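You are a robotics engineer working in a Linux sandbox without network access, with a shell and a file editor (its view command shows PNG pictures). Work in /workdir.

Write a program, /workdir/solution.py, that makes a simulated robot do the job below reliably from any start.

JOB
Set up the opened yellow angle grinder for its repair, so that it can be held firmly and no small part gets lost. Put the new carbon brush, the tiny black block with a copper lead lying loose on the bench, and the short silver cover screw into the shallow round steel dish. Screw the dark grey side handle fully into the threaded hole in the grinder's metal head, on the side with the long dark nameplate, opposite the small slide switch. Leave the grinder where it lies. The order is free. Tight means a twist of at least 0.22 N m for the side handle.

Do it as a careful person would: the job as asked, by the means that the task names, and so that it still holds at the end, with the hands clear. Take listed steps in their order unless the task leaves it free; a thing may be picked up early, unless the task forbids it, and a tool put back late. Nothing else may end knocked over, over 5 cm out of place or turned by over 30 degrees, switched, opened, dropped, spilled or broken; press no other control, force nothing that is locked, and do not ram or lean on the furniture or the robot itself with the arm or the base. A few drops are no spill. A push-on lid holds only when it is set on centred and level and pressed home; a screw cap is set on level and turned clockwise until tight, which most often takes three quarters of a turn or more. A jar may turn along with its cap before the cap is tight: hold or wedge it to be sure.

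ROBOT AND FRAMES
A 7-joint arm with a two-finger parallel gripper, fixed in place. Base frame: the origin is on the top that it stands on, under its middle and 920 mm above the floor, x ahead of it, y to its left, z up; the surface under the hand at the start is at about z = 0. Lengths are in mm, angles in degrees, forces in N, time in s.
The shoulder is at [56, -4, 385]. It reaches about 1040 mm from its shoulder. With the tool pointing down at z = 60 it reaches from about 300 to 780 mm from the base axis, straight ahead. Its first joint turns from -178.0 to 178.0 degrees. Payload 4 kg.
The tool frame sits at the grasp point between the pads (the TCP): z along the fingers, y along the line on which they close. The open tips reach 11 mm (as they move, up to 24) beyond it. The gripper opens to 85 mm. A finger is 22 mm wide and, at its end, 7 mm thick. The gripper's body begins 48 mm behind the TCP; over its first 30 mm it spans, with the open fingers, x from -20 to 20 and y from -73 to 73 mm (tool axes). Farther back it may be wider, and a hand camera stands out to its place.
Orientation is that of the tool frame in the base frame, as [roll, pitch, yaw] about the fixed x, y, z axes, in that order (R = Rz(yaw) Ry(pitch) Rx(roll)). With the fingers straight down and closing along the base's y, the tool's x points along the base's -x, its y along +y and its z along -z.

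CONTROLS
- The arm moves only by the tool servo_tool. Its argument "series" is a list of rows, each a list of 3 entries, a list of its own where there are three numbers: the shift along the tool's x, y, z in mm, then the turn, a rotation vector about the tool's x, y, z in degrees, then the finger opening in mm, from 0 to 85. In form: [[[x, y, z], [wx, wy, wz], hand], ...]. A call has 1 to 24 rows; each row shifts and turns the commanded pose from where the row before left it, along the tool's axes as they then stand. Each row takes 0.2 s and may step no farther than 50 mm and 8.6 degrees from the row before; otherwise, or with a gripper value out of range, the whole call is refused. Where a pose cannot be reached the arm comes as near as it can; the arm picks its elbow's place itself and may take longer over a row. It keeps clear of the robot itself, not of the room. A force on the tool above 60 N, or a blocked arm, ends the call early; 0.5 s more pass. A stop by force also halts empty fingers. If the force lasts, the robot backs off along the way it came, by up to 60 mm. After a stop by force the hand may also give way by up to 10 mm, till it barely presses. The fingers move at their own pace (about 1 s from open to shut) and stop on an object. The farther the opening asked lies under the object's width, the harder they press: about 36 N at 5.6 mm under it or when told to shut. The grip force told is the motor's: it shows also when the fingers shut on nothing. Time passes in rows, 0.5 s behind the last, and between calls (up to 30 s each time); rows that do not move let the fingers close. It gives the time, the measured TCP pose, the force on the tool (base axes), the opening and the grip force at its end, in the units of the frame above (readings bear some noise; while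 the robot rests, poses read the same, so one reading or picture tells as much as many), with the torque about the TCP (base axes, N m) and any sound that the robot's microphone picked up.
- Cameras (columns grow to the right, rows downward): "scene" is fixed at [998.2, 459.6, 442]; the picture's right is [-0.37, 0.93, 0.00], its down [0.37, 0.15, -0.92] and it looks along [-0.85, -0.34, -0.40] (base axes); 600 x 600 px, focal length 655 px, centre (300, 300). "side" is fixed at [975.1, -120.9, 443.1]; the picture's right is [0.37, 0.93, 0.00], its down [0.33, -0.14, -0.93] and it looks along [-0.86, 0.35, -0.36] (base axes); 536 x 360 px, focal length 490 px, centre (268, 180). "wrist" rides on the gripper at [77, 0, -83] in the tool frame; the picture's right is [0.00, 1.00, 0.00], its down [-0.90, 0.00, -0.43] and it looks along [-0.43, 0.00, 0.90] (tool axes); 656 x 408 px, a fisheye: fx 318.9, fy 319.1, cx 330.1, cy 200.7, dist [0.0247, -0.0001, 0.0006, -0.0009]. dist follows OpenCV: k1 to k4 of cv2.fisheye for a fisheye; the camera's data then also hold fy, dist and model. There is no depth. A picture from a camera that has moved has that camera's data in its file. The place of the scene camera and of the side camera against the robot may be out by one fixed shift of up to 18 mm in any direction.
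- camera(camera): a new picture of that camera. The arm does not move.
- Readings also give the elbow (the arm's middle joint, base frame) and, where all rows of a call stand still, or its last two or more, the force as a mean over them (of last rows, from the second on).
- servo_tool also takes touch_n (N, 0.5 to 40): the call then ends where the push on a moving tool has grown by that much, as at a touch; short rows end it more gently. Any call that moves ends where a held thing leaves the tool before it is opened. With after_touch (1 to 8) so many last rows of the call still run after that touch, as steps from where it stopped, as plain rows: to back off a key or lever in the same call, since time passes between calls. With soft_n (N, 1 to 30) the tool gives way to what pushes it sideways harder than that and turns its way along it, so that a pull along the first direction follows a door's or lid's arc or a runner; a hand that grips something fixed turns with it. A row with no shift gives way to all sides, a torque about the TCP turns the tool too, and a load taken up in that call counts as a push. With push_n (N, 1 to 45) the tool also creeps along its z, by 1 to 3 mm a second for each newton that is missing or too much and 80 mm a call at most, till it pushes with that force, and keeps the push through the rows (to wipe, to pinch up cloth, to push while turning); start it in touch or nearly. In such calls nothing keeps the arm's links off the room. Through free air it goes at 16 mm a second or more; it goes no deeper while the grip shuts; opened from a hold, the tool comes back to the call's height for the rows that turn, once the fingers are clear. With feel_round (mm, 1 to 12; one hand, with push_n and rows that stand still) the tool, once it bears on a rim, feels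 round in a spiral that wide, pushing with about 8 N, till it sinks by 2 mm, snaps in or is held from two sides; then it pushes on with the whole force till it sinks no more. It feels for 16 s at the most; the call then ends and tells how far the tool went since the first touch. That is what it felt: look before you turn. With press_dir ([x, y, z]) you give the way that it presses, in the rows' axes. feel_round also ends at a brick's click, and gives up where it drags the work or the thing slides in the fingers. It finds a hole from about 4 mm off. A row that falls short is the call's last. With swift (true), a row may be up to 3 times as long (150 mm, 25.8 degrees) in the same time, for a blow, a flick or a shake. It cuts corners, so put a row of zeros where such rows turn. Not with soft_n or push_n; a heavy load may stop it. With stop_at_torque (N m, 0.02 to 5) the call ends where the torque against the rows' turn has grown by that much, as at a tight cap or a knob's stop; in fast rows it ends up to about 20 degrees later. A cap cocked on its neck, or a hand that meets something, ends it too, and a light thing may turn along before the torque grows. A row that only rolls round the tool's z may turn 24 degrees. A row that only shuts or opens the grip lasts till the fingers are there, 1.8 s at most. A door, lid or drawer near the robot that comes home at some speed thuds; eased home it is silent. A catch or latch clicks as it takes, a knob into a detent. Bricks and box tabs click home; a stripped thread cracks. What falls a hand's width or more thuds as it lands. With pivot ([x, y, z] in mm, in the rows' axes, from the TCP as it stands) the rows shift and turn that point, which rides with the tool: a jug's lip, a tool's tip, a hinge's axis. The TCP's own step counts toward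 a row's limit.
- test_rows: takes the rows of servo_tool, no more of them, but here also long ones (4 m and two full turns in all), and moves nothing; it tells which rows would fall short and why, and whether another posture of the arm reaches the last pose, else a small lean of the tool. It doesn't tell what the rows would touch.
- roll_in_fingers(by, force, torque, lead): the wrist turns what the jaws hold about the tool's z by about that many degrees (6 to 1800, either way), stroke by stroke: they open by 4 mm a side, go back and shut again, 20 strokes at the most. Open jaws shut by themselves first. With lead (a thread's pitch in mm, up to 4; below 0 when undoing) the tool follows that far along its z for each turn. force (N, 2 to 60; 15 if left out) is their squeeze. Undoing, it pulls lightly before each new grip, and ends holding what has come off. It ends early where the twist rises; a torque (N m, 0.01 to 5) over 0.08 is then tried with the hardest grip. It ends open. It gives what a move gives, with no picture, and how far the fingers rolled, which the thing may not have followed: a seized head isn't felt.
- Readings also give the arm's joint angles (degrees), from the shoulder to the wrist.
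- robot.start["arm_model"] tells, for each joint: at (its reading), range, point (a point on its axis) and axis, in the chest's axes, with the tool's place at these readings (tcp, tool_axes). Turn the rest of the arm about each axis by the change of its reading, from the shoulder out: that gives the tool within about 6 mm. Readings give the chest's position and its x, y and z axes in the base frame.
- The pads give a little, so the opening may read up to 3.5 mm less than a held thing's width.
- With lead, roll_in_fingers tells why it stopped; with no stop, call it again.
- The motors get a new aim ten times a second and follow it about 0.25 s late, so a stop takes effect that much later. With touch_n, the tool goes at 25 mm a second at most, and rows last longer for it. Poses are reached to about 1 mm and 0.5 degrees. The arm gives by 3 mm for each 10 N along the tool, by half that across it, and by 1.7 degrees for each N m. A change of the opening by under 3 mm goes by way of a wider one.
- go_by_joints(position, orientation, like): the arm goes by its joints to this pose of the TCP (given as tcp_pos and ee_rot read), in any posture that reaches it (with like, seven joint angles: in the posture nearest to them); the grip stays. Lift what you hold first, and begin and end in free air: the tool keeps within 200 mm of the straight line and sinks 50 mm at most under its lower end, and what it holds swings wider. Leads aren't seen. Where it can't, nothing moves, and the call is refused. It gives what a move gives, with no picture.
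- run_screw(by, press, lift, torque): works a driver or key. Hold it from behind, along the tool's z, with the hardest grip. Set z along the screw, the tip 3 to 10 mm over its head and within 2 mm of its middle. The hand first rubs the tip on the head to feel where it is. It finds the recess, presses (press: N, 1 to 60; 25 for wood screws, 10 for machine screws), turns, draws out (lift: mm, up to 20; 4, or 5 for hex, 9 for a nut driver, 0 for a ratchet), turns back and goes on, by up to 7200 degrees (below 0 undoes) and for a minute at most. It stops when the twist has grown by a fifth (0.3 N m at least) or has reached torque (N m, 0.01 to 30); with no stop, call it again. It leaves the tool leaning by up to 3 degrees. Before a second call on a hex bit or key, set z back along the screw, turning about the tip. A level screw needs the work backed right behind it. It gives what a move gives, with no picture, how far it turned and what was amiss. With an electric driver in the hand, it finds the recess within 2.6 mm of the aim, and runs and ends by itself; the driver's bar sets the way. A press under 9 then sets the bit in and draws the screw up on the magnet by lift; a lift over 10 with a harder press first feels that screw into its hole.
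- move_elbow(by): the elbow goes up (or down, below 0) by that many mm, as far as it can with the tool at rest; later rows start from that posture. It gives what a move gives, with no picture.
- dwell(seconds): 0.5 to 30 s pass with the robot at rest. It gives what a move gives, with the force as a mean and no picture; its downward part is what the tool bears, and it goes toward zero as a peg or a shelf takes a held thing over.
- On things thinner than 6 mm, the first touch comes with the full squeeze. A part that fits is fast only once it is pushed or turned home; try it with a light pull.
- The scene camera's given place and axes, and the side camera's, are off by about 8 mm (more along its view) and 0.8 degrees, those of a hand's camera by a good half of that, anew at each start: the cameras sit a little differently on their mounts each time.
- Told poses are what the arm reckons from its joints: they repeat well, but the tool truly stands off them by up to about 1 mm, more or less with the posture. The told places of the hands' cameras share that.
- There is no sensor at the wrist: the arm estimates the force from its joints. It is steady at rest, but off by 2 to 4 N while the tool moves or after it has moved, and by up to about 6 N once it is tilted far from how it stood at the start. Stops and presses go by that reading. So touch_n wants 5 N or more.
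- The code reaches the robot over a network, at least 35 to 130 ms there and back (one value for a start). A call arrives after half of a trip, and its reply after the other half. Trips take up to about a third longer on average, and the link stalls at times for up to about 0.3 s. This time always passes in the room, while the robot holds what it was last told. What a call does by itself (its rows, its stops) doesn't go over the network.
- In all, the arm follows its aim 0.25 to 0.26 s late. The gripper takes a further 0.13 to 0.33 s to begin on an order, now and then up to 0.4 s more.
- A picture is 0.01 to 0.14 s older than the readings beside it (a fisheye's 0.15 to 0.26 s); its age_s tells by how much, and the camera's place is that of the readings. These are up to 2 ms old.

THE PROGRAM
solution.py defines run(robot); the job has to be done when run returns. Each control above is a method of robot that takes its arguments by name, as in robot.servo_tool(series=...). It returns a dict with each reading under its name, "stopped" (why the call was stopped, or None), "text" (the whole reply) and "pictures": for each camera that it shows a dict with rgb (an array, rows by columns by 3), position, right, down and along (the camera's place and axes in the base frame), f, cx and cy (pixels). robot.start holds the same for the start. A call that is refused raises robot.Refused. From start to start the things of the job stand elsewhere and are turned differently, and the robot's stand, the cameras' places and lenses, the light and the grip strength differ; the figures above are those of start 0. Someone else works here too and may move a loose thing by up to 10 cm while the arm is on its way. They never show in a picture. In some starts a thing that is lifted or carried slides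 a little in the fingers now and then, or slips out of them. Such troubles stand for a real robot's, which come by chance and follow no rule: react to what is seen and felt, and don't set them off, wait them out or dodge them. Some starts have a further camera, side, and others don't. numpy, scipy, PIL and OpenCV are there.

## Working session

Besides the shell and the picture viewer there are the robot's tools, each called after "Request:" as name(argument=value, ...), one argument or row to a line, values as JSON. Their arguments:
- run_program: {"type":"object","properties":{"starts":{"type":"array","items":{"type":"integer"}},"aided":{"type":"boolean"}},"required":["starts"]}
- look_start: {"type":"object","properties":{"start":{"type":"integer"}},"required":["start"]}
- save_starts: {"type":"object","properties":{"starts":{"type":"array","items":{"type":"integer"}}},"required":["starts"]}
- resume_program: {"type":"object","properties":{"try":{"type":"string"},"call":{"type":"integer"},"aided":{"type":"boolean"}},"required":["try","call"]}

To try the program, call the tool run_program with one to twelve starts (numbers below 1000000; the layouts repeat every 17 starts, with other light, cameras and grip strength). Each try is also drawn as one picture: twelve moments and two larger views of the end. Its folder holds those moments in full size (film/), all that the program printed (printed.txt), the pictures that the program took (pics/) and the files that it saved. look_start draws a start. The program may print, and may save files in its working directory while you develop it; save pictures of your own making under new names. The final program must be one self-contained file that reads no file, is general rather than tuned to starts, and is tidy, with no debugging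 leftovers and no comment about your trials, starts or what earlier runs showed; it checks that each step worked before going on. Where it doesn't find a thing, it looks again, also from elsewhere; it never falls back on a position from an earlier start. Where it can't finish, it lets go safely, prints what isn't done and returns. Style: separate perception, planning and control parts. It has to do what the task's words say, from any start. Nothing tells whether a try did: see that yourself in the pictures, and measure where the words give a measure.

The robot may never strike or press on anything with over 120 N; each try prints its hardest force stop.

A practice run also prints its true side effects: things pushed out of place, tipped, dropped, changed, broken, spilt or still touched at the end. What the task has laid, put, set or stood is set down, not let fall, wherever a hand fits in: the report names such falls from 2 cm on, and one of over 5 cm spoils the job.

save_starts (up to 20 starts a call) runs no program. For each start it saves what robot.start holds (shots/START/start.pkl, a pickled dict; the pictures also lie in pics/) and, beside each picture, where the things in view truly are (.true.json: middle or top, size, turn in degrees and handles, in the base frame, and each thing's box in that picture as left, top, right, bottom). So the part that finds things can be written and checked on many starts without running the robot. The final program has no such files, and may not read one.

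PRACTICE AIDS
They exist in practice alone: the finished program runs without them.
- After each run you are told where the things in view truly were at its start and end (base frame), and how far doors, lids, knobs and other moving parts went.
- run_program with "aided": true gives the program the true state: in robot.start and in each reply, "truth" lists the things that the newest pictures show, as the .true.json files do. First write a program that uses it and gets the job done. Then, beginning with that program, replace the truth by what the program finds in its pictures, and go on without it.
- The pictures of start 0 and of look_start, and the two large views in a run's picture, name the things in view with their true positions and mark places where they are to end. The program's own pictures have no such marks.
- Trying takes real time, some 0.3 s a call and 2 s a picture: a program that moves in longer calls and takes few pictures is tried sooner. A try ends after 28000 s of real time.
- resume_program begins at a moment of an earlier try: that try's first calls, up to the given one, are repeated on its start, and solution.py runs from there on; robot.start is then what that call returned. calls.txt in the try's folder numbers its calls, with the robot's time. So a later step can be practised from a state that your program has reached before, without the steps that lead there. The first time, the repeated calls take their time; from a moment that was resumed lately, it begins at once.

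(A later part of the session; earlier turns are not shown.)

Request:
run_program(
  starts=[111,112,113,114,115,116,117,118,119,120,121,122],
)

```text
start 111: the program ran to its end; ended at 512 s after 319 calls; force stops 0; side effects: none; picture: runs/021_start111/film.png
truly, at the start (base frame, mm): new carbon brush middle [544.0, 309.0, 3.0], turned 45.0 degrees; steel parts dish middle [195.0, 373.0, 21.0], turned -73.0 degrees; cover screw middle [513.0, 237.0, 3.0], turned 45.0 degrees; side handle thread middle [475.0, -21.0, 58.0], turned 45.0 degrees; spindle lock button middle [476.0, 9.0, 82.0], slid to -0.0 (shut 0.0, open 4.0); grinder switch middle [505.0, 102.0, 43.0], slid to -0.0 (shut 0.0, open 12.0); upper brush spring middle [571.0, 123.0, 53.0], turned to 0.0 degrees (shut 0.0, open 80.0); angle grinder middle [521.0, 70.0, 39.0], turned 135.0 degrees; worn carbon brush middle [577.0, 126.0, 45.0], turned 45.0 degrees; side handle middle [340.0, 98.0, 21.0], turned 45.0 degrees; disc guard middle [454.0, 15.0, 20.0], turned to -0.0 degrees (shut -40.0, open 40.0); brush box flap middle [336.0, 194.0, 16.0], turned to -0.0 degrees (shut 0.0, open 130.0); carbon brush box middle [336.0, 194.0, 8.0], turned 59.0 degrees; worn grinding disc middle [440.0, -13.0, 18.0], turned 45.0 degrees; guard clamp lever middle [439.0, -44.0, 35.0], turned to -0.0 degrees (shut 0.0, open 70.0); pin spanner middle [406.0, 361.0, 5.0], turned 51.0 degrees
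truly, at the end (base frame, mm): new carbon brush middle [179.0, 389.0, 17.0], turned 158.0 degrees; steel parts dish middle [195.0, 373.0, 21.0], turned -73.0 degrees; cover screw middle [216.0, 373.0, 17.0], turned 158.0 degrees; side handle thread middle [477.0, -23.0, 58.0], turned 46.0 degrees; brush box flap middle [336.0, 194.0, 16.0], turned to -0.0 degrees (shut 0.0, open 130.0); carbon brush box middle [336.0, 194.0, 8.0], turned 59.0 degrees; pin spanner middle [406.0, 361.0, 5.0], turned 51.0 degrees; flat screwdriver middle [230.0, 147.0, 10.0], turned -115.0 degrees; spare switch middle [258.0, 39.0, 7.0], turned 55.0 degrees; spare switch rocker middle [267.0, 32.0, 7.0], turned to -10.0 degrees (shut -10.0, open 10.0); grinder switch middle [505.0, 101.0, 44.0], slid to -0.0 (shut 0.0, open 12.0); tape measure middle [271.0, -33.0, 17.0], turned 48.0 degrees; grinder plug middle [579.0, 423.0, 14.0], turned 65.0 degrees; spindle lock button middle [478.0, 7.0, 82.0], slid to -0.0 (shut 0.0, open 4.0); angle grinder middle [521.0, 69.0, 39.0], turned 136.0 degrees; upper brush spring middle [571.0, 123.0, 53.0], turned to 0.0 degrees (shut 0.0, open 80.0)
truly, parts that move: spindle lock button slides from 0 (shut) to 4 (open) mm: -0 at the start, -0 to -0 on the way, -0 at the end; grinder switch slides from 0 (shut) to 12 (open) mm: -0 at the start, -0 to -0 on the way, -0 at the end; upper brush spring turns from 0 (shut) to 80 (open) degrees: 0 at the start, 0 to 0 on the way, 0 at the end; disc guard turns from -40 (shut) to 40 (open) degrees: -0 at the start, -0 to -0 on the way, 0 at the end; brush box flap turns from 0 (shut) to 130 (open) degrees: -0 at the start, -0 to -0 on the way, -0 at the end; guard clamp lever turns from 0 (shut) to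 70 (open) degrees: -0 at the start, -0 to -0 on the way, -0 at the end; spare switch rocker turns from -10 (shut) to 10 (open) degrees: -10 at the start, -10 to -10 on the way, -10 at the end; tape lock slider slides from 0 (shut) to 6 (open) mm: 0 at the start, 0 to 0 on the way, 0 at the end
Done: putting the carbon brush into the dish.
Done: putting the cover screw into the dish.
The handle ran in 2.7 turns and took 0.72 N m.
Done: screwing in the side handle.

start 112: the program ran to its end; ended at 493 s after 302 calls; force stops 0; side effects: none; picture: runs/021_start112/film.png
truly, at the start (base frame, mm): new carbon brush middle [579.0, 344.0, 3.0], turned 45.0 degrees; steel parts dish middle [164.0, 345.0, 21.0], turned -148.0 degrees; cover screw middle [548.0, 272.0, 3.0], turned 45.0 degrees; side handle thread middle [511.0, 14.0, 58.0], turned 45.0 degrees; spindle lock button middle [512.0, 45.0, 82.0], slid to -0.0 (shut 0.0, open 4.0); guard clamp lever middle [474.0, -8.0, 35.0], turned to -0.0 degrees (shut 0.0, open 70.0); solder spool middle [389.0, -94.0, 18.0], turned 45.0 degrees; worn grinding disc middle [476.0, 23.0, 18.0], turned 45.0 degrees; angle grinder middle [556.0, 105.0, 39.0], turned 135.0 degrees; disc guard middle [489.0, 50.0, 20.0], turned to -0.0 degrees (shut -40.0, open 40.0); tape lock slider middle [330.0, -25.0, 18.0], slid to 0.0 (shut 0.0, open 6.0); tape hook middle [317.0, -32.0, 17.0], slid to -0.0 (shut 0.0, open 48.0); grinder switch middle [540.0, 138.0, 43.0], slid to -0.0 (shut 0.0, open 12.0); tape measure middle [307.0, 3.0, 17.0], turned 48.0 degrees; soldering gun middle [181.0, -191.0, 16.0], turned 32.0 degrees; soldering gun trigger middle [228.0, -171.0, 18.0], slid to -0.0 (shut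 0.0, open 6.0)
truly, at the end (base frame, mm): new carbon brush middle [148.0, 365.0, 17.0], turned 159.0 degrees; steel parts dish middle [164.0, 345.0, 21.0], turned -148.0 degrees; cover screw middle [187.0, 345.0, 17.0], turned 165.0 degrees; side handle thread middle [513.0, 13.0, 58.0], turned 47.0 degrees; flat screwdriver middle [266.0, 183.0, 10.0], turned -115.0 degrees; brush box flap middle [371.0, 230.0, 16.0], turned to -0.0 degrees (shut 0.0, open 130.0); carbon brush box middle [371.0, 230.0, 8.0], turned 59.0 degrees; spare switch middle [293.0, 74.0, 7.0], turned 55.0 degrees; spare switch rocker middle [302.0, 68.0, 7.0], turned to -10.0 degrees (shut -10.0, open 10.0); pin spanner middle [441.0, 397.0, 5.0], turned 51.0 degrees; tape measure middle [307.0, 3.0, 17.0], turned 48.0 degrees; tape lock slider middle [330.0, -25.0, 18.0], slid to 0.0 (shut 0.0, open 6.0); tape hook middle [317.0, -32.0, 17.0], slid to -0.0 (shut 0.0, open 48.0); grinder switch middle [540.0, 138.0, 44.0], slid to -0.0 (shut 0.0, open 12.0); spindle lock button middle [514.0, 44.0, 82.0], slid to -0.0 (shut 0.0, open 4.0); disc guard middle [490.0, 50.0, 20.0], turned to 0.0 degrees (shut -40.0, open 40.0)
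truly, parts that move: spindle lock button slides from 0 (shut) to 4 (open) mm: -0 at the start, -0 to -0 on the way, -0 at the end; guard clamp lever turns from 0 (shut) to 70 (open) degrees: -0 at the start, -0 to -0 on the way, -0 at the end; disc guard turns from -40 (shut) to 40 (open) degrees: -0 at the start, -0 to -0 on the way, 0 at the end; tape lock slider slides from 0 (shut) to 6 (open) mm: 0 at the start, 0 to 0 on the way, 0 at the end; tape hook slides from 0 (shut) to 48 (open) mm: -0 at the start, -0 to -0 on the way, -0 at the end; grinder switch slides from 0 (shut) to 12 (open) mm: -0 at the start, -0 to -0 on the way, -0 at the end; soldering gun trigger slides from 0 (shut) to 6 (open) mm: -0 at the start, -0 to -0 on the way, -0 at the end; vice jaw slides from 0 (shut) to 80 (open) mm: 0 at the start, 0 to 0 on the way, 0 at the end
Done: putting the carbon brush into the dish.
Done: putting the cover screw into the dish.
The handle ran in 2.7 turns and took 0.53 N m.
Done: screwing in the side handle.

start 113: the program ran to its end; ended at 489 s after 300 calls; force stops 0; side effects: none; picture: runs/021_start113/film.png
truly, at the start (base frame, mm): new carbon brush middle [544.0, 309.0, 3.0], turned 45.0 degrees; steel parts dish middle [155.0, 300.0, 21.0], turned -24.0 degrees; cover screw middle [513.0, 237.0, 3.0], turned 45.0 degrees; side handle thread middle [475.0, -21.0, 58.0], turned 45.0 degrees; spindle lock button middle [476.0, 9.0, 82.0], slid to -0.0 (shut 0.0, open 4.0); guard clamp lever middle [439.0, -44.0, 35.0], turned to -0.0 degrees (shut 0.0, open 70.0); angle grinder middle [521.0, 70.0, 39.0], turned 135.0 degrees; worn grinding disc middle [440.0, -13.0, 18.0], turned 45.0 degrees; disc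 guard middle [454.0, 15.0, 20.0], turned to -0.0 degrees (shut -40.0, open 40.0); solder spool middle [353.0, -129.0, 18.0], turned 45.0 degrees; grinder switch middle [505.0, 102.0, 43.0], slid to -0.0 (shut 0.0, open 12.0); worn carbon brush middle [577.0, 126.0, 45.0], turned 45.0 degrees; tape lock slider middle [294.0, -60.0, 18.0], slid to 0.0 (shut 0.0, open 6.0); tape hook middle [282.0, -67.0, 17.0], slid to -0.0 (shut 0.0, open 48.0); solder offcut middle [279.0, -117.0, 1.0], turned 45.0 degrees; tape measure middle [271.0, -33.0, 17.0], turned 48.0 degrees
truly, at the end (base frame, mm): new carbon brush middle [138.0, 317.0, 17.0], turned 160.0 degrees; steel parts dish middle [155.0, 300.0, 21.0], turned -24.0 degrees; cover screw middle [178.0, 302.0, 17.0], turned 164.0 degrees; brush box flap middle [336.0, 194.0, 16.0], turned to -0.0 degrees (shut 0.0, open 130.0); carbon brush box middle [336.0, 194.0, 8.0], turned 59.0 degrees; flat screwdriver middle [230.0, 147.0, 10.0], turned -115.0 degrees; pin spanner middle [406.0, 361.0, 5.0], turned 51.0 degrees; spare switch middle [258.0, 39.0, 7.0], turned 55.0 degrees; spare switch rocker middle [267.0, 32.0, 7.0], turned to -10.0 degrees (shut -10.0, open 10.0); tape measure middle [271.0, -33.0, 17.0], turned 48.0 degrees; grinder switch middle [506.0, 101.0, 44.0], slid to -0.0 (shut 0.0, open 12.0); spindle lock button middle [477.0, 8.0, 82.0], slid to -0.0 (shut 0.0, open 4.0); tape hook middle [282.0, -67.0, 17.0], slid to -0.0 (shut 0.0, open 48.0); angle grinder middle [522.0, 68.0, 39.0], turned 135.0 degrees; disc guard middle [454.0, 15.0, 20.0], turned to 0.0 degrees (shut -40.0, open 40.0); worn grinding disc middle [440.0, -13.0, 18.0], turned 45.0 degrees
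truly, parts that move: spindle lock button slides from 0 (shut) to 4 (open) mm: -0 at the start, -0 to -0 on the way, -0 at the end; guard clamp lever turns from 0 (shut) to 70 (open) degrees: -0 at the start, -0 to -0 on the way, -0 at the end; disc guard turns from -40 (shut) to 40 (open) degrees: -0 at the start, -0 to -0 on the way, 0 at the end; grinder switch slides from 0 (shut) to 12 (open) mm: -0 at the start, -0 to -0 on the way, -0 at the end; tape lock slider slides from 0 (shut) to 6 (open) mm: 0 at the start, 0 to 0 on the way, 0 at the end; tape hook slides from 0 (shut) to 48 (open) mm: -0 at the start, -0 to -0 on the way, -0 at the end; soldering gun trigger slides from 0 (shut) to 6 (open) mm: -0 at the start, -0 to -0 on the way, -0 at the end; vice jaw slides from 0 (shut) to 80 (open) mm: 0 at the start, 0 to 0 on the way, 0 at the end
Done: putting the carbon brush into the dish.
Done: putting the cover screw into the dish.
The handle ran in 2.7 turns and took 0.59 N m.
Done: screwing in the side handle.

start 114: the program ran to its end; ended at 539 s after 322 calls; force stops 0; side effects: none; picture: runs/021_start114/film.png
truly, at the start (base frame, mm): new carbon brush middle [544.0, 309.0, 3.0], turned 45.0 degrees; steel parts dish middle [124.0, 268.0, 21.0], turned -154.0 degrees; cover screw middle [513.0, 237.0, 3.0], turned 45.0 degrees; spindle lock button middle [476.0, 9.0, 82.0], slid to -0.0 (shut 0.0, open 4.0); upper brush spring middle [571.0, 123.0, 53.0], turned to 0.0 degrees (shut 0.0, open 80.0); grinder switch middle [505.0, 102.0, 43.0], slid to -0.0 (shut 0.0, open 12.0); worn carbon brush middle [577.0, 126.0, 45.0], turned 45.0 degrees; angle grinder middle [521.0, 70.0, 39.0], turned 135.0 degrees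; disc guard middle [454.0, 15.0, 20.0], turned to -0.0 degrees (shut -40.0, open 40.0); worn grinding disc middle [440.0, -13.0, 18.0], turned 45.0 degrees; side handle middle [340.0, 98.0, 21.0], turned 45.0 degrees; brush box flap middle [336.0, 194.0, 16.0], turned to -0.0 degrees (shut 0.0, open 130.0); carbon brush box middle [336.0, 194.0, 8.0], turned 59.0 degrees; cross-head screwdriver middle [703.0, 234.0, 8.0], turned 69.0 degrees; diagonal pliers handle middle [685.0, 323.0, 9.0], turned to 0.0 degrees (shut 0.0, open 32.0); diagonal pliers middle [658.0, 338.0, 9.0], turned 35.0 degrees
truly, at the end (base frame, mm): new carbon brush middle [105.0, 286.0, 17.0], turned 141.0 degrees; steel parts dish middle [124.0, 268.0, 21.0], turned -154.0 degrees; cover screw middle [146.0, 270.0, 17.0], turned 164.0 degrees; flat screwdriver middle [230.0, 147.0, 10.0], turned -115.0 degrees; brush box flap middle [336.0, 194.0, 16.0], turned to -0.0 degrees (shut 0.0, open 130.0); carbon brush box middle [336.0, 194.0, 8.0], turned 59.0 degrees; spare switch middle [258.0, 39.0, 7.0], turned 55.0 degrees; spare switch rocker middle [267.0, 32.0, 7.0], turned to -10.0 degrees (shut -10.0, open 10.0); pin spanner middle [406.0, 361.0, 5.0], turned 51.0 degrees; tape measure middle [271.0, -33.0, 17.0], turned 48.0 degrees; tape lock slider middle [294.0, -60.0, 18.0], slid to 0.0 (shut 0.0, open 6.0); tape hook middle [282.0, -67.0, 17.0], slid to -0.0 (shut 0.0, open 48.0); grinder switch middle [505.0, 102.0, 44.0], slid to -0.0 (shut 0.0, open 12.0); spindle lock button middle [478.0, 8.0, 82.0], slid to -0.0 (shut 0.0, open 4.0); disc guard middle [454.0, 15.0, 20.0], turned to 0.0 degrees (shut -40.0, open 40.0); angle grinder middle [522.0, 69.0, 39.0], turned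 136.0 degrees
truly, parts that move: spindle lock button slides from 0 (shut) to 4 (open) mm: -0 at the start, -0 to -0 on the way, -0 at the end; upper brush spring turns from 0 (shut) to 80 (open) degrees: 0 at the start, 0 to 0 on the way, 0 at the end; grinder switch slides from 0 (shut) to 12 (open) mm: -0 at the start, -0 to -0 on the way, -0 at the end; disc guard turns from -40 (shut) to 40 (open) degrees: -0 at the start, -0 to -0 on the way, 0 at the end; brush box flap turns from 0 (shut) to 130 (open) degrees: -0 at the start, -0 to -0 on the way, -0 at the end; diagonal pliers handle turns from 0 (shut) to 32 (open) degrees: 0 at the start, 0 to 0 on the way, 0 at the end; spare switch rocker turns from -10 (shut) to 10 (open) degrees: -10 at the start, -10 to -10 on the way, -10 at the end; tape lock slider slides from 0 (shut) to 6 (open) mm: 0 at the start, 0 to 0 on the way, 0 at the end
Done: putting the carbon brush into the dish.
Done: putting the cover screw into the dish.
The handle ran in 2.7 turns and took 0.52 N m.
Done: screwing in the side handle.

start 115: the program ran to its end; ended at 578 s after 340 calls; force stops 0; side effects: none; picture: runs/021_start115/film.png
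truly, at the start (base frame, mm): new carbon brush middle [544.0, 309.0, 3.0], turned 45.0 degrees; steel parts dish middle [201.0, 376.0, 21.0], turned 172.0 degrees; cover screw middle [513.0, 237.0, 3.0], turned 45.0 degrees; side handle thread middle [475.0, -21.0, 58.0], turned 45.0 degrees; pin spanner middle [406.0, 361.0, 5.0], turned 51.0 degrees; brush box flap middle [336.0, 194.0, 16.0], turned to -0.0 degrees (shut 0.0, open 130.0); grinder plug middle [579.0, 423.0, 14.0], turned 65.0 degrees; carbon brush box middle [336.0, 194.0, 8.0], turned 59.0 degrees; side handle middle [340.0, 98.0, 21.0], turned 45.0 degrees
truly, at the end (base frame, mm): new carbon brush middle [183.0, 390.0, 21.0], turned -111.0 degrees; steel parts dish middle [201.0, 376.0, 21.0], turned 172.0 degrees; cover screw middle [222.0, 371.0, 17.0], turned 162.0 degrees; side handle thread middle [477.0, -22.0, 58.0], turned 46.0 degrees; brush box flap middle [336.0, 194.0, 16.0], turned to -0.0 degrees (shut 0.0, open 130.0); carbon brush box middle [336.0, 194.0, 8.0], turned 59.0 degrees; pin spanner middle [406.0, 361.0, 5.0], turned 51.0 degrees; flat screwdriver middle [230.0, 147.0, 10.0], turned -115.0 degrees; spare switch middle [258.0, 39.0, 7.0], turned 55.0 degrees; spare switch rocker middle [267.0, 32.0, 7.0], turned to -10.0 degrees (shut -10.0, open 10.0); grinder switch middle [504.0, 102.0, 44.0], slid to -0.0 (shut 0.0, open 12.0); grinder plug middle [579.0, 423.0, 14.0], turned 65.0 degrees; tape measure middle [271.0, -33.0, 17.0], turned 48.0 degrees; spindle lock button middle [478.0, 8.0, 82.0], slid to -0.0 (shut 0.0, open 4.0); angle grinder middle [521.0, 70.0, 39.0], turned 136.0 degrees; upper brush spring middle [571.0, 123.0, 53.0], turned to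 0.0 degrees (shut 0.0, open 80.0)
truly, parts that move: brush box flap turns from 0 (shut) to 130 (open) degrees: -0 at the start, -0 to -0 on the way, -0 at the end; grinder switch slides from 0 (shut) to 12 (open) mm: -0 at the start, -0 to -0 on the way, -0 at the end; spindle lock button slides from 0 (shut) to 4 (open) mm: -0 at the start, -0 to -0 on the way, -0 at the end; upper brush spring turns from 0 (shut) to 80 (open) degrees: 0 at the start, 0 to 0 on the way, 0 at the end; disc guard turns from -40 (shut) to 40 (open) degrees: -0 at the start, -0 to -0 on the way, -0 at the end; guard clamp lever turns from 0 (shut) to 70 (open) degrees: -0 at the start, -0 to -0 on the way, -0 at the end; spare switch rocker turns from -10 (shut) to 10 (open) degrees: -10 at the start, -10 to -10 on the way, -10 at the end; tape lock slider slides from 0 (shut) to 6 (open) mm: 0 at the start, 0 to 0 on the way, 0 at the end
Done: putting the carbon brush into the dish.
Done: putting the cover screw into the dish.
The handle ran in 2.7 turns and took 0.77 N m.
Done: screwing in the side handle.

start 116: the program ran to its end; ended at 549 s after 330 calls; force stops 0; side effects: none; picture: runs/021_start116/film.png
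truly, at the start (base frame, mm): new carbon brush middle [580.0, 344.0, 3.0], turned 45.0 degrees; steel parts dish middle [331.0, 502.0, 21.0], turned 174.0 degrees; cover screw middle [548.0, 272.0, 3.0], turned 45.0 degrees; side handle thread middle [511.0, 14.0, 58.0], turned 45.0 degrees; spindle lock button middle [512.0, 44.0, 82.0], slid to -0.0 (shut 0.0, open 4.0); guard clamp lever middle [474.0, -8.0, 35.0], turned to -0.0 degrees (shut 0.0, open 70.0); solder spool middle [389.0, -94.0, 18.0], turned 45.0 degrees; worn grinding disc middle [476.0, 23.0, 18.0], turned 45.0 degrees; disc guard middle [489.0, 50.0, 20.0], turned to -0.0 degrees (shut -40.0, open 40.0); angle grinder middle [556.0, 105.0, 39.0], turned 135.0 degrees; tape lock slider middle [330.0, -25.0, 18.0], slid to 0.0 (shut 0.0, open 6.0); tape hook middle [317.0, -32.0, 17.0], slid to -0.0 (shut 0.0, open 48.0); solder offcut middle [315.0, -82.0, 1.0], turned 45.0 degrees; tape measure middle [307.0, 3.0, 17.0], turned 48.0 degrees; grinder switch middle [540.0, 138.0, 43.0], slid to -0.0 (shut 0.0, open 12.0); soldering gun middle [181.0, -191.0, 16.0], turned 32.0 degrees
truly, at the end (base frame, mm): new carbon brush middle [318.0, 521.0, 17.0], turned 149.0 degrees; steel parts dish middle [331.0, 502.0, 21.0], turned 174.0 degrees; side handle thread middle [512.0, 13.0, 58.0], turned 46.0 degrees; pin spanner middle [441.0, 397.0, 5.0], turned 51.0 degrees; brush box flap middle [371.0, 230.0, 16.0], turned to -0.0 degrees (shut 0.0, open 130.0); carbon brush box middle [371.0, 230.0, 8.0], turned 59.0 degrees; grinder plug middle [614.0, 458.0, 14.0], turned 65.0 degrees; flat screwdriver middle [266.0, 183.0, 10.0], turned -115.0 degrees; grinder switch middle [540.0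, 138.0, 44.0], slid to -0.0 (shut 0.0, open 12.0); combination pliers handle middle [681.0, 543.0, 9.0], turned to 0.0 degrees (shut 0.0, open 32.0); diagonal pliers middle [693.0, 373.0, 9.0], turned 35.0 degrees; upper brush spring middle [606.0, 159.0, 53.0], turned to 0.0 degrees (shut 0.0, open 80.0); worn carbon brush middle [611.0, 163.0, 45.0], turned 46.0 degrees; combination pliers middle [690.0, 574.0, 9.0], turned -47.0 degrees; spare switch middle [293.0, 74.0, 7.0], turned 55.0 degrees; diagonal pliers handle middle [721.0, 359.0, 9.0], turned to 0.0 degrees (shut 0.0, open 32.0)
truly, parts that move: spindle lock button slides from 0 (shut) to 4 (open) mm: -0 at the start, -0 to -0 on the way, -0 at the end; guard clamp lever turns from 0 (shut) to 70 (open) degrees: -0 at the start, -0 to -0 on the way, -0 at the end; disc guard turns from -40 (shut) to 40 (open) degrees: -0 at the start, -0 to -0 on the way, -0 at the end; tape lock slider slides from 0 (shut) to 6 (open) mm: 0 at the start, 0 to 0 on the way, 0 at the end; tape hook slides from 0 (shut) to 48 (open) mm: -0 at the start, -0 to -0 on the way, -0 at the end; grinder switch slides from 0 (shut) to 12 (open) mm: -0 at the start, -0 to -0 on the way, -0 at the end; soldering gun trigger slides from 0 (shut) to 6 (open) mm: -0 at the start, -0 to -0 on the way, -0 at the end; vice jaw slides from 0 (shut) to 80 (open) mm: 0 at the start, 0 to 0 on the way, 0 at the end
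Done: putting the carbon brush into the dish.
Done: putting the cover screw into the dish.
The handle ran in 2.7 turns and took 0.63 N m.
Done: screwing in the side handle.

start 117: the program ran to its end; ended at 486 s after 299 calls; force stops 0; side effects: none; picture: runs/021_start117/film.png
truly, at the start (base frame, mm): new carbon brush middle [580.0, 344.0, 3.0], turned 45.0 degrees; steel parts dish middle [228.0, 409.0, 21.0], turned -82.0 degrees; cover screw middle [548.0, 272.0, 3.0], turned 45.0 degrees; side handle thread middle [511.0, 14.0, 58.0], turned 45.0 degrees; spindle lock button middle [512.0, 44.0, 82.0], slid to -0.0 (shut 0.0, open 4.0); guard clamp lever middle [474.0, -8.0, 35.0], turned to -0.0 degrees (shut 0.0, open 70.0); angle grinder middle [556.0, 105.0, 39.0], turned 135.0 degrees; worn grinding disc middle [476.0, 23.0, 18.0], turned 45.0 degrees; disc guard middle [489.0, 50.0, 20.0], turned to -0.0 degrees (shut -40.0, open 40.0); grinder switch middle [540.0, 138.0, 43.0], slid to -0.0 (shut 0.0, open 12.0); upper brush spring middle [606.0, 158.0, 53.0], turned to 0.0 degrees (shut 0.0, open 80.0); tape lock slider middle [330.0, -25.0, 18.0], slid to 0.0 (shut 0.0, open 6.0); side handle middle [376.0, 133.0, 21.0], turned 45.0 degrees; solder spool middle [389.0, -94.0, 18.0], turned 45.0 degrees; tape hook middle [317.0, -32.0, 17.0], slid to -0.0 (shut 0.0, open 48.0); tape measure middle [307.0, 3.0, 17.0], turned 48.0 degrees
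truly, at the end (base frame, mm): new carbon brush middle [213.0, 428.0, 17.0], turned 155.0 degrees; steel parts dish middle [228.0, 409.0, 21.0], turned -82.0 degrees; cover screw middle [251.0, 409.0, 17.0], turned 154.0 degrees; side handle thread middle [513.0, 13.0, 58.0], turned 47.0 degrees; brush box flap middle [371.0, 230.0, 16.0], turned to -0.0 degrees (shut 0.0, open 130.0); carbon brush box middle [371.0, 230.0, 8.0], turned 59.0 degrees; pin spanner middle [441.0, 397.0, 5.0], turned 51.0 degrees; flat screwdriver middle [266.0, 183.0, 10.0], turned -115.0 degrees; spare switch middle [293.0, 74.0, 7.0], turned 55.0 degrees; spare switch rocker middle [302.0, 68.0, 7.0], turned to -10.0 degrees (shut -10.0, open 10.0); grinder switch middle [540.0, 137.0, 44.0], slid to -0.0 (shut 0.0, open 12.0); tape measure middle [307.0, 3.0, 17.0], turned 48.0 degrees; spindle lock button middle [514.0, 43.0, 82.0], slid to -0.0 (shut 0.0, open 4.0); angle grinder middle [557.0, 105.0, 39.0], turned 136.0 degrees; grinder plug middle [614.0, 458.0, 14.0], turned 65.0 degrees; disc guard middle [490.0, 50.0, 20.0], turned to 0.0 degrees (shut -40.0, open 40.0)
truly, parts that move: spindle lock button slides from 0 (shut) to 4 (open) mm: -0 at the start, -0 to -0 on the way, -0 at the end; guard clamp lever turns from 0 (shut) to 70 (open) degrees: -0 at the start, -0 to -0 on the way, -0 at the end; disc guard turns from -40 (shut) to 40 (open) degrees: -0 at the start, -0 to -0 on the way, 0 at the end; grinder switch slides from 0 (shut) to 12 (open) mm: -0 at the start, -0 to -0 on the way, -0 at the end; upper brush spring turns from 0 (shut) to 80 (open) degrees: 0 at the start, 0 to 0 on the way, 0 at the end; tape lock slider slides from 0 (shut) to 6 (open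) mm: 0 at the start, 0 to 0 on the way, 0 at the end; tape hook slides from 0 (shut) to 48 (open) mm: -0 at the start, -0 to -0 on the way, -0 at the end; brush box flap turns from 0 (shut) to 130 (open) degrees: -0 at the start, -0 to -0 on the way, -0 at the end
Done: putting the carbon brush into the dish.
Done: putting the cover screw into the dish.
The handle ran in 2.7 turns and took 0.65 N m.
Done: screwing in the side handle.

start 118: the program ran to its end; ended at 496 s after 303 calls; force stops 0; side effects: none; picture: runs/021_start118/film.png
truly, at the start (base frame, mm): new carbon brush middle [580.0, 344.0, 3.0], turned 45.0 degrees; steel parts dish middle [116.0, 294.0, 21.0], turned 31.0 degrees; cover screw middle [548.0, 272.0, 3.0], turned 45.0 degrees; side handle thread middle [511.0, 14.0, 58.0], turned 45.0 degrees; spindle lock button middle [512.0, 44.0, 82.0], slid to -0.0 (shut 0.0, open 4.0); grinder switch middle [540.0, 138.0, 43.0], slid to -0.0 (shut 0.0, open 12.0); angle grinder middle [556.0, 105.0, 39.0], turned 135.0 degrees; side handle middle [376.0, 133.0, 21.0], turned 45.0 degrees; upper brush spring middle [606.0, 158.0, 53.0], turned to 0.0 degrees (shut 0.0, open 80.0); brush box flap middle [371.0, 230.0, 16.0], turned to -0.0 degrees (shut 0.0, open 130.0); worn carbon brush middle [612.0, 162.0, 45.0], turned 45.0 degrees; disc guard middle [489.0, 50.0, 20.0], turned to -0.0 degrees (shut -40.0, open 40.0); carbon brush box middle [371.0, 230.0, 8.0], turned 59.0 degrees; guard clamp lever middle [474.0, -8.0, 35.0], turned to -0.0 degrees (shut 0.0, open 70.0); worn grinding disc middle [476.0, 23.0, 18.0], turned 45.0 degrees; spare switch rocker middle [302.0, 68.0, 7.0], turned to -10.0 degrees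 (shut -10.0, open 10.0)
truly, at the end (base frame, mm): new carbon brush middle [98.0, 310.0, 17.0], turned 166.0 degrees; steel parts dish middle [116.0, 294.0, 21.0], turned 31.0 degrees; cover screw middle [135.0, 300.0, 17.0], turned 158.0 degrees; side handle thread middle [513.0, 13.0, 58.0], turned 47.0 degrees; flat screwdriver middle [266.0, 183.0, 10.0], turned -115.0 degrees; brush box flap middle [371.0, 230.0, 16.0], turned to -0.0 degrees (shut 0.0, open 130.0); carbon brush box middle [371.0, 230.0, 8.0], turned 59.0 degrees; spare switch middle [293.0, 74.0, 7.0], turned 55.0 degrees; tape measure middle [307.0, 3.0, 17.0], turned 48.0 degrees; pin spanner middle [441.0, 397.0, 5.0], turned 51.0 degrees; tape lock slider middle [330.0, -25.0, 18.0], slid to 0.0 (shut 0.0, open 6.0); tape hook middle [317.0, -32.0, 17.0], slid to -0.0 (shut 0.0, open 48.0)
truly, parts that move: spindle lock button slides from 0 (shut) to 4 (open) mm: -0 at the start, -0 to -0 on the way, -0 at the end; grinder switch slides from 0 (shut) to 12 (open) mm: -0 at the start, -0 to -0 on the way, -0 at the end; upper brush spring turns from 0 (shut) to 80 (open) degrees: 0 at the start, 0 to 0 on the way, 0 at the end; brush box flap turns from 0 (shut) to 130 (open) degrees: -0 at the start, -0 to -0 on the way, -0 at the end; disc guard turns from -40 (shut) to 40 (open) degrees: -0 at the start, -0 to -0 on the way, 0 at the end; guard clamp lever turns from 0 (shut) to 70 (open) degrees: -0 at the start, -0 to -0 on the way, -0 at the end; spare switch rocker turns from -10 (shut) to 10 (open) degrees: -10 at the start, -10 to -10 on the way, -10 at the end; tape lock slider slides from 0 (shut) to 6 (open) mm: 0 at the start, 0 to 0 on the way, 0 at the end
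Done: putting the carbon brush into the dish.
Done: putting the cover screw into the dish.
The handle ran in 2.7 turns and took 0.61 N m.
Done: screwing in the side handle.

start 119: the program ran to its end; ended at 499 s after 299 calls; force stops 0; side effects: none; picture: runs/021_start119/film.png
truly, at the start (base frame, mm): new carbon brush middle [544.0, 309.0, 3.0], turned 45.0 degrees; steel parts dish middle [159.0, 340.0, 21.0], turned -157.0 degrees; cover screw middle [513.0, 237.0, 3.0], turned 45.0 degrees; side handle thread middle [475.0, -21.0, 58.0], turned 45.0 degrees; spindle lock button middle [476.0, 9.0, 82.0], slid to -0.0 (shut 0.0, open 4.0); angle grinder middle [521.0, 70.0, 39.0], turned 135.0 degrees; guard clamp lever middle [439.0, -44.0, 35.0], turned to -0.0 degrees (shut 0.0, open 70.0); worn grinding disc middle [440.0, -13.0, 18.0], turned 45.0 degrees; disc guard middle [454.0, 15.0, 20.0], turned to -0.0 degrees (shut -40.0, open 40.0); grinder switch middle [505.0, 102.0, 43.0], slid to -0.0 (shut 0.0, open 12.0); worn carbon brush middle [577.0, 126.0, 45.0], turned 45.0 degrees; solder spool middle [353.0, -129.0, 18.0], turned 45.0 degrees; tape lock slider middle [294.0, -60.0, 18.0], slid to 0.0 (shut 0.0, open 6.0); tape hook middle [282.0, -67.0, 17.0], slid to -0.0 (shut 0.0, open 48.0); side handle middle [340.0, 98.0, 21.0], turned 45.0 degrees; tape measure middle [271.0, -33.0, 17.0], turned 48.0 degrees
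truly, at the end (base frame, mm): new carbon brush middle [142.0, 359.0, 17.0], turned 161.0 degrees; steel parts dish middle [159.0, 340.0, 21.0], turned -157.0 degrees; cover screw middle [178.0, 343.0, 17.0], turned 149.0 degrees; brush box flap middle [336.0, 194.0, 16.0], turned to -0.0 degrees (shut 0.0, open 130.0); carbon brush box middle [336.0, 194.0, 8.0], turned 59.0 degrees; flat screwdriver middle [230.0, 147.0, 10.0], turned -115.0 degrees; pin spanner middle [406.0, 361.0, 5.0], turned 51.0 degrees; spare switch middle [258.0, 39.0, 7.0], turned 55.0 degrees; spare switch rocker middle [267.0, 32.0, 7.0], turned to -10.0 degrees (shut -10.0, open 10.0); tape measure middle [271.0, -33.0, 17.0], turned 48.0 degrees; grinder switch middle [505.0, 102.0, 44.0], slid to -0.0 (shut 0.0, open 12.0); spindle lock button middle [478.0, 8.0, 82.0], slid to -0.0 (shut 0.0, open 4.0); angle grinder middle [521.0, 70.0, 39.0], turned 136.0 degrees; disc guard middle [454.0, 15.0, 20.0], turned to -0.0 degrees (shut -40.0, open 40.0)
truly, parts that move: spindle lock button slides from 0 (shut) to 4 (open) mm: -0 at the start, -0 to -0 on the way, -0 at the end; guard clamp lever turns from 0 (shut) to 70 (open) degrees: -0 at the start, -0 to -0 on the way, -0 at the end; disc guard turns from -40 (shut) to 40 (open) degrees: -0 at the start, -0 to -0 on the way, -0 at the end; grinder switch slides from 0 (shut) to 12 (open) mm: -0 at the start, -0 to -0 on the way, -0 at the end; tape lock slider slides from 0 (shut) to 6 (open) mm: 0 at the start, 0 to 0 on the way, 0 at the end; tape hook slides from 0 (shut) to 48 (open) mm: -0 at the start, -0 to -0 on the way, -0 at the end; vice jaw slides from 0 (shut) to 80 (open) mm: 0 at the start, 0 to 0 on the way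, 0 at the end; vice screw bar turns from 0 (shut) to 200 (open) degrees: 0 at the start, 0 to 0 on the way, 0 at the end
Done: putting the carbon brush into the dish.
Done: putting the cover screw into the dish.
The handle ran in 2.6 turns and took 0.71 N m.
Done: screwing in the side handle.

start 120: the program ran to its end; ended at 489 s after 301 calls; force stops 0; side effects: none; picture: runs/021_start120/film.png
truly, at the start (base frame, mm): new carbon brush middle [544.0, 309.0, 3.0], turned 45.0 degrees; steel parts dish middle [192.0, 375.0, 21.0], turned -161.0 degrees; cover screw middle [513.0, 237.0, 3.0], turned 45.0 degrees; side handle thread middle [475.0, -21.0, 58.0], turned 45.0 degrees; upper brush spring middle [571.0, 123.0, 53.0], turned to 0.0 degrees (shut 0.0, open 80.0); worn carbon brush middle [577.0, 126.0, 45.0], turned 45.0 degrees; grinder switch middle [505.0, 102.0, 43.0], slid to -0.0 (shut 0.0, open 12.0); spindle lock button middle [476.0, 9.0, 82.0], slid to -0.0 (shut 0.0, open 4.0); angle grinder middle [521.0, 70.0, 39.0], turned 135.0 degrees; brush box flap middle [336.0, 194.0, 16.0], turned to -0.0 degrees (shut 0.0, open 130.0); disc guard middle [454.0, 15.0, 20.0], turned to -0.0 degrees (shut -40.0, open 40.0); carbon brush box middle [336.0, 194.0, 8.0], turned 59.0 degrees; side handle middle [340.0, 98.0, 21.0], turned 45.0 degrees; pin spanner middle [406.0, 361.0, 5.0], turned 51.0 degrees; worn grinding disc middle [440.0, -13.0, 18.0], turned 45.0 degrees; diagonal pliers middle [658.0, 338.0, 9.0], turned 36.0 degrees
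truly, at the end (base frame, mm): new carbon brush middle [177.0, 394.0, 17.0], turned 155.0 degrees; steel parts dish middle [192.0, 375.0, 21.0], turned -161.0 degrees; side handle thread middle [477.0, -22.0, 58.0], turned 46.0 degrees; brush box flap middle [336.0, 194.0, 16.0], turned to -0.0 degrees (shut 0.0, open 130.0); carbon brush box middle [336.0, 194.0, 8.0], turned 59.0 degrees; pin spanner middle [406.0, 361.0, 5.0], turned 51.0 degrees; flat screwdriver middle [230.0, 148.0, 10.0], turned -115.0 degrees; spare switch middle [258.0, 39.0, 7.0], turned 55.0 degrees; spare switch rocker middle [267.0, 32.0, 7.0], turned to -10.0 degrees (shut -10.0, open 10.0); grinder switch middle [505.0, 102.0, 44.0], slid to -0.0 (shut 0.0, open 12.0); tape measure middle [271.0, -33.0, 17.0], turned 48.0 degrees; spindle lock button middle [478.0, 8.0, 82.0], slid to -0.0 (shut 0.0, open 4.0); grinder plug middle [579.0, 423.0, 14.0], turned 65.0 degrees; angle grinder middle [521.0, 70.0, 39.0], turned 136.0 degrees; upper brush spring middle [571.0, 123.0, 53.0], turned to 0.0 degrees (shut 0.0, open 80.0); disc guard middle [454.0, 15.0, 20.0], turned to 0.0 degrees (shut -40.0, open 40.0)
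truly, parts that move: upper brush spring turns from 0 (shut) to 80 (open) degrees: 0 at the start, 0 to 0 on the way, 0 at the end; grinder switch slides from 0 (shut) to 12 (open) mm: -0 at the start, -0 to -0 on the way, -0 at the end; spindle lock button slides from 0 (shut) to 4 (open) mm: -0 at the start, -0 to -0 on the way, -0 at the end; brush box flap turns from 0 (shut) to 130 (open) degrees: -0 at the start, -0 to -0 on the way, -0 at the end; disc guard turns from -40 (shut) to 40 (open) degrees: -0 at the start, -0 to -0 on the way, 0 at the end; guard clamp lever turns from 0 (shut) to 70 (open) degrees: -0 at the start, -0 to -0 on the way, -0 at the end; spare switch rocker turns from -10 (shut) to 10 (open) degrees: -10 at the start, -10 to -10 on the way, -10 at the end; tape lock slider slides from 0 (shut) to 6 (open) mm: 0 at the start, 0 to 0 on the way, 0 at the end
Done: putting the carbon brush into the dish.
Done: putting the cover screw into the dish.
The handle ran in 2.7 turns and took 0.58 N m.
Done: screwing in the side handle.

start 121: the program ran to its end; ended at 555 s after 332 calls; force stops 0; side effects: none; picture: runs/021_start121/film.png
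truly, at the start (base frame, mm): new carbon brush middle [544.0, 309.0, 3.0], turned 45.0 degrees; steel parts dish middle [175.0, 352.0, 21.0], turned -3.0 degrees; cover screw middle [513.0, 237.0, 3.0], turned 45.0 degrees; side handle thread middle [475.0, -21.0, 58.0], turned 45.0 degrees; pin spanner middle [406.0, 361.0, 5.0], turned 51.0 degrees; brush box flap middle [336.0, 194.0, 16.0], turned to -0.0 degrees (shut 0.0, open 130.0); upper brush spring middle [571.0, 123.0, 53.0], turned to 0.0 degrees (shut 0.0, open 80.0); grinder switch middle [505.0, 102.0, 43.0], slid to -0.0 (shut 0.0, open 12.0); worn carbon brush middle [577.0, 126.0, 45.0], turned 45.0 degrees; carbon brush box middle [336.0, 194.0, 8.0], turned 59.0 degrees; grinder plug middle [579.0, 423.0, 14.0], turned 65.0 degrees; side handle middle [340.0, 98.0, 21.0], turned 45.0 degrees; angle grinder middle [521.0, 70.0, 39.0], turned 135.0 degrees; diagonal pliers middle [658.0, 338.0, 9.0], turned 35.0 degrees; spindle lock button middle [476.0, 9.0, 82.0], slid to -0.0 (shut 0.0, open 4.0); diagonal pliers handle middle [685.0, 323.0, 9.0], turned to 0.0 degrees (shut 0.0, open 32.0)
truly, at the end (base frame, mm): new carbon brush middle [159.0, 370.0, 17.0], turned 164.0 degrees; steel parts dish middle [175.0, 352.0, 21.0], turned -3.0 degrees; cover screw middle [197.0, 352.0, 17.0], turned 159.0 degrees; brush box flap middle [336.0, 194.0, 16.0], turned to -0.0 degrees (shut 0.0, open 130.0); carbon brush box middle [336.0, 194.0, 8.0], turned 59.0 degrees; flat screwdriver middle [230.0, 147.0, 10.0], turned -115.0 degrees; pin spanner middle [406.0, 361.0, 5.0], turned 51.0 degrees; spare switch middle [258.0, 39.0, 7.0], turned 55.0 degrees; spare switch rocker middle [267.0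, 32.0, 7.0], turned to -10.0 degrees (shut -10.0, open 10.0); grinder switch middle [505.0, 100.0, 44.0], slid to -0.0 (shut 0.0, open 12.0); tape measure middle [271.0, -33.0, 17.0], turned 48.0 degrees; spindle lock button middle [478.0, 6.0, 82.0], slid to -0.0 (shut 0.0, open 4.0); angle grinder middle [521.0, 68.0, 39.0], turned 136.0 degrees; tape lock slider middle [294.0, -60.0, 18.0], slid to 0.0 (shut 0.0, open 6.0); disc guard middle [454.0, 13.0, 20.0], turned to 0.0 degrees (shut -40.0, open 40.0); upper brush spring middle [571.0, 122.0, 53.0], turned to 0.0 degrees (shut 0.0, open 80.0)
truly, parts that move: brush box flap turns from 0 (shut) to 130 (open) degrees: -0 at the start, -0 to -0 on the way, -0 at the end; upper brush spring turns from 0 (shut) to 80 (open) degrees: 0 at the start, 0 to 0 on the way, 0 at the end; grinder switch slides from 0 (shut) to 12 (open) mm: -0 at the start, -0 to -0 on the way, -0 at the end; spindle lock button slides from 0 (shut) to 4 (open) mm: -0 at the start, -0 to -0 on the way, -0 at the end; diagonal pliers handle turns from 0 (shut) to 32 (open) degrees: 0 at the start, 0 to 0 on the way, 0 at the end; disc guard turns from -40 (shut) to 40 (open) degrees: -0 at the start, -0 to -0 on the way, 0 at the end; guard clamp lever turns from 0 (shut) to 70 (open) degrees: -0 at the start, -0 to -0 on the way, -0 at the end; spare switch rocker turns from -10 (shut) to 10 (open) degrees: -10 at the start, -10 to -10 on the way, -10 at the end
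Done: putting the carbon brush into the dish.
Done: putting the cover screw into the dish.
The handle ran in 2.7 turns and took 0.58 N m.
Done: screwing in the side handle.

start 122: the program ran to its end; ended at 533 s after 318 calls; force stops 0; side effects: none; picture: runs/021_start122/film.png
truly, at the start (base frame, mm): new carbon brush middle [544.0, 309.0, 3.0], turned 45.0 degrees; steel parts dish middle [126.0, 283.0, 21.0], turned 26.0 degrees; cover screw middle [513.0, 237.0, 3.0], turned 45.0 degrees; side handle thread middle [475.0, -21.0, 58.0], turned 45.0 degrees; spindle lock button middle [476.0, 9.0, 82.0], slid to -0.0 (shut 0.0, open 4.0); grinder switch middle [505.0, 102.0, 43.0], slid to -0.0 (shut 0.0, open 12.0); angle grinder middle [521.0, 70.0, 39.0], turned 135.0 degrees; upper brush spring middle [571.0, 123.0, 53.0], turned to 0.0 degrees (shut 0.0, open 80.0); worn carbon brush middle [577.0, 126.0, 45.0], turned 45.0 degrees; disc guard middle [454.0, 15.0, 20.0], turned to -0.0 degrees (shut -40.0, open 40.0); side handle middle [340.0, 98.0, 21.0], turned 45.0 degrees; guard clamp lever middle [439.0, -44.0, 35.0], turned to -0.0 degrees (shut 0.0, open 70.0); worn grinding disc middle [440.0, -13.0, 18.0], turned 45.0 degrees; brush box flap middle [336.0, 194.0, 16.0], turned to -0.0 degrees (shut 0.0, open 130.0); carbon brush box middle [336.0, 194.0, 8.0], turned 59.0 degrees; spare switch rocker middle [267.0, 32.0, 7.0], turned to -10.0 degrees (shut -10.0, open 10.0)
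truly, at the end (base frame, mm): new carbon brush middle [109.0, 302.0, 17.0], turned 165.0 degrees; steel parts dish middle [126.0, 283.0, 21.0], turned 26.0 degrees; cover screw middle [148.0, 285.0, 17.0], turned 163.0 degrees; brush box flap middle [336.0, 194.0, 16.0], turned to -0.0 degrees (shut 0.0, open 130.0); flat screwdriver middle [230.0, 148.0, 10.0], turned -115.0 degrees; carbon brush box middle [336.0, 194.0, 8.0], turned 59.0 degrees; spare switch middle [258.0, 39.0, 7.0], turned 55.0 degrees; spare switch rocker middle [267.0, 32.0, 7.0], turned to -10.0 degrees (shut -10.0, open 10.0); pin spanner middle [406.0, 361.0, 5.0], turned 51.0 degrees; tape measure middle [271.0, -33.0, 17.0], turned 48.0 degrees; tape lock slider middle [294.0, -60.0, 18.0], slid to 0.0 (shut 0.0, open 6.0); tape hook middle [282.0, -67.0, 17.0], slid to -0.0 (shut 0.0, open 48.0); grinder switch middle [504.0, 103.0, 44.0], slid to -0.0 (shut 0.0, open 12.0); spindle lock button middle [478.0, 9.0, 82.0], slid to -0.0 (shut 0.0, open 4.0); disc guard middle [455.0, 15.0, 20.0], turned to -0.0 degrees (shut -40.0, open 40.0); angle grinder middle [521.0, 71.0, 39.0], turned 137.0 degrees
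truly, parts that move: spindle lock button slides from 0 (shut) to 4 (open) mm: -0 at the start, -0 to -0 on the way, -0 at the end; grinder switch slides from 0 (shut) to 12 (open) mm: -0 at the start, -0 to -0 on the way, -0 at the end; upper brush spring turns from 0 (shut) to 80 (open) degrees: 0 at the start, 0 to 0 on the way, 0 at the end; disc guard turns from -40 (shut) to 40 (open) degrees: -0 at the start, -0 to -0 on the way, -0 at the end; guard clamp lever turns from 0 (shut) to 70 (open) degrees: -0 at the start, -0 to -0 on the way, -0 at the end; brush box flap turns from 0 (shut) to 130 (open) degrees: -0 at the start, -0 to -0 on the way, -0 at the end; spare switch rocker turns from -10 (shut) to 10 (open) degrees: -10 at the start, -10 to -10 on the way, -10 at the end; tape lock slider slides from 0 (shut) to 6 (open) mm: 0 at the start, 0 to 0 on the way, 0 at the end
Done: putting the carbon brush into the dish.
Done: putting the cover screw into the dish.
The handle ran in 2.7 turns and took 0.55 N m.
Done: screwing in the side handle.
```

```bash
cd /workdir && md5sum solution.py && ls runs | tail -15 && ls runs/021_start116 runs/021_start116/pics | head -120 && cat runs/021_start116/printed.txt && sed -n 1,80p dev/lib.py
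```

```text
2be68742279276fee40a89f54dd227d3  solution.py
019_start6
020_start2
020_start9
021_start111
021_start112
021_start113
021_start114
021_start115
021_start116
021_start117
021_start118
021_start119
021_start120
021_start121
021_start122
runs/021_start116:
calls.txt
film
film.png
pics
printed.txt
solution.py

runs/021_start116/pics:
000_scene.json
000_scene.png
000_side.json
000_side.png
000_wrist.json
000_wrist.png
004_wrist.json
004_wrist.png
006_wrist.json
006_wrist.png
009_wrist.json
009_wrist.png
011_wrist.json
011_wrist.png
014_wrist.json
014_wrist.png
016_wrist.json
016_wrist.png
019_wrist.json
019_wrist.png
021_wrist.json
021_wrist.png
024_wrist.json
024_wrist.png
027_wrist.json
027_wrist.png
030_wrist.json
030_wrist.png
033_wrist.json
033_wrist.png
035_wrist.json
035_wrist.png
037_wrist.json
037_wrist.png
041_wrist.json
041_wrist.png
049_wrist.json
049_wrist.png
059_wrist.json
059_wrist.png
061_wrist.json
061_wrist.png
064_wrist.json
064_wrist.png
066_wrist.json
066_wrist.png
068_wrist.json
068_wrist.png
071_wrist.json
071_wrist.png
075_wrist.json
075_wrist.png
082_wrist.json
082_wrist.png
092_wrist.json
092_wrist.png
094_wrist.json
094_wrist.png
096_wrist.json
096_wrist.png
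099_wrist.json
099_wrist.png
104_wrist.json
104_wrist.png
106_wrist.json
106_wrist.png
109_wrist.json
109_wrist.png
113_wrist.json
113_wrist.png
121_wrist.json
121_wrist.png
124_wrist.json
124_wrist.png
126_wrist.json
126_wrist.png
136_wrist.json
136_wrist.png
141_wrist.json
141_wrist.png
143_wrist.json
143_wrist.png
147_wrist.json
147_wrist.png
150_wrist.json
150_wrist.png
159_wrist.json
159_wrist.png
161_wrist.json
161_wrist.png
163_wrist.json
163_wrist.png
193_wrist.json
193_wrist.png
197_wrist.json
197_wrist.png
206_wrist.json
206_wrist.png
208_wrist.json
208_wrist.png
363_wrist.json
363_wrist.png
365_wrist.json
365_wrist.png
367_wrist.json
367_wrist.png
Done: putting the carbon brush into the dish.
Done: putting the cover screw into the dish.
The handle ran in 2.7 turns and took 0.63 N m.
Done: screwing in the side handle.
import glob,pickle,sys,time,os
import numpy as np
np.set_printoptions(precision=2,suppress=True,linewidth=200)
def DEBUG(*a):
    if VERB[0] and a: print('   ',*[round(float(x),3) if isinstance(x,(float,np.floating)) else x for x in a])
VERB=[True]
for f in sorted(glob.glob('/workdir/src/*.py')): exec(compile(open(f).read(),f,'exec'))
def load(run,cal=True):
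    S=pickle.load(open(run+'/shots.pkl','rb'))
    S=[s for s in S if 'dist' in s['pic']]
    ms=[Pose(s['p'],s['R']).inverse()@told_pose(s['pic']) for s in S]
    cam=HandCamera(Pose(np.mean([m.p for m in ms],0),Rotation.from_matrix([m.R for m in ms]).mean().as_matrix()))
    for s in S:
        s['v']=View(s['pic'],cam,s['width']);s['T']={t['name']:t for t in s['truth'] or []}
    if cal:
        if os.path.exists(run+'/cal.npy'): cam.error=np.load(run+'/cal.npy')
        elif 'cal' in S[-1]: cam.error=S[-1]['cal']
        else:
            calibrate(cam,[s['v'] for s in S if s['tag']=='calib'],np.array([400,270,0.]));np.save(run+'/cal.npy',cam.error)
    cam.bench_warmth=S[-1].get('warm') or np.median(np.concatenate([warmth(s['v'].log)[s['v'].clear>0][::7] for s in S[:4]]))
    return S,cam
def rgb(log,g=.75): return (255*(np.clip(np.exp(log)-8,0,255)/255)**g).astype(np.uint8)[...,::-1].copy()
def sheet(ims,nc,sz=None,name='dev/m.png'):
    if sz: ims=[cv2.resize(i,(sz,int(sz*i.shape[0]/i.shape[1])),interpolation=cv2.INTER_CUBIC if sz>i.shape[1] else cv2.INTER_AREA) for i in ims]
    ims=[i if i.ndim==3 else np.dstack([i]*3) for i in ims]
    while len(ims)%nc: ims.append(ims[0]*0)
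    cv2.imwrite(name,np.vstack([np.hstack(ims[i:i+nc]) for i in range(0,len(ims),nc)]))
```

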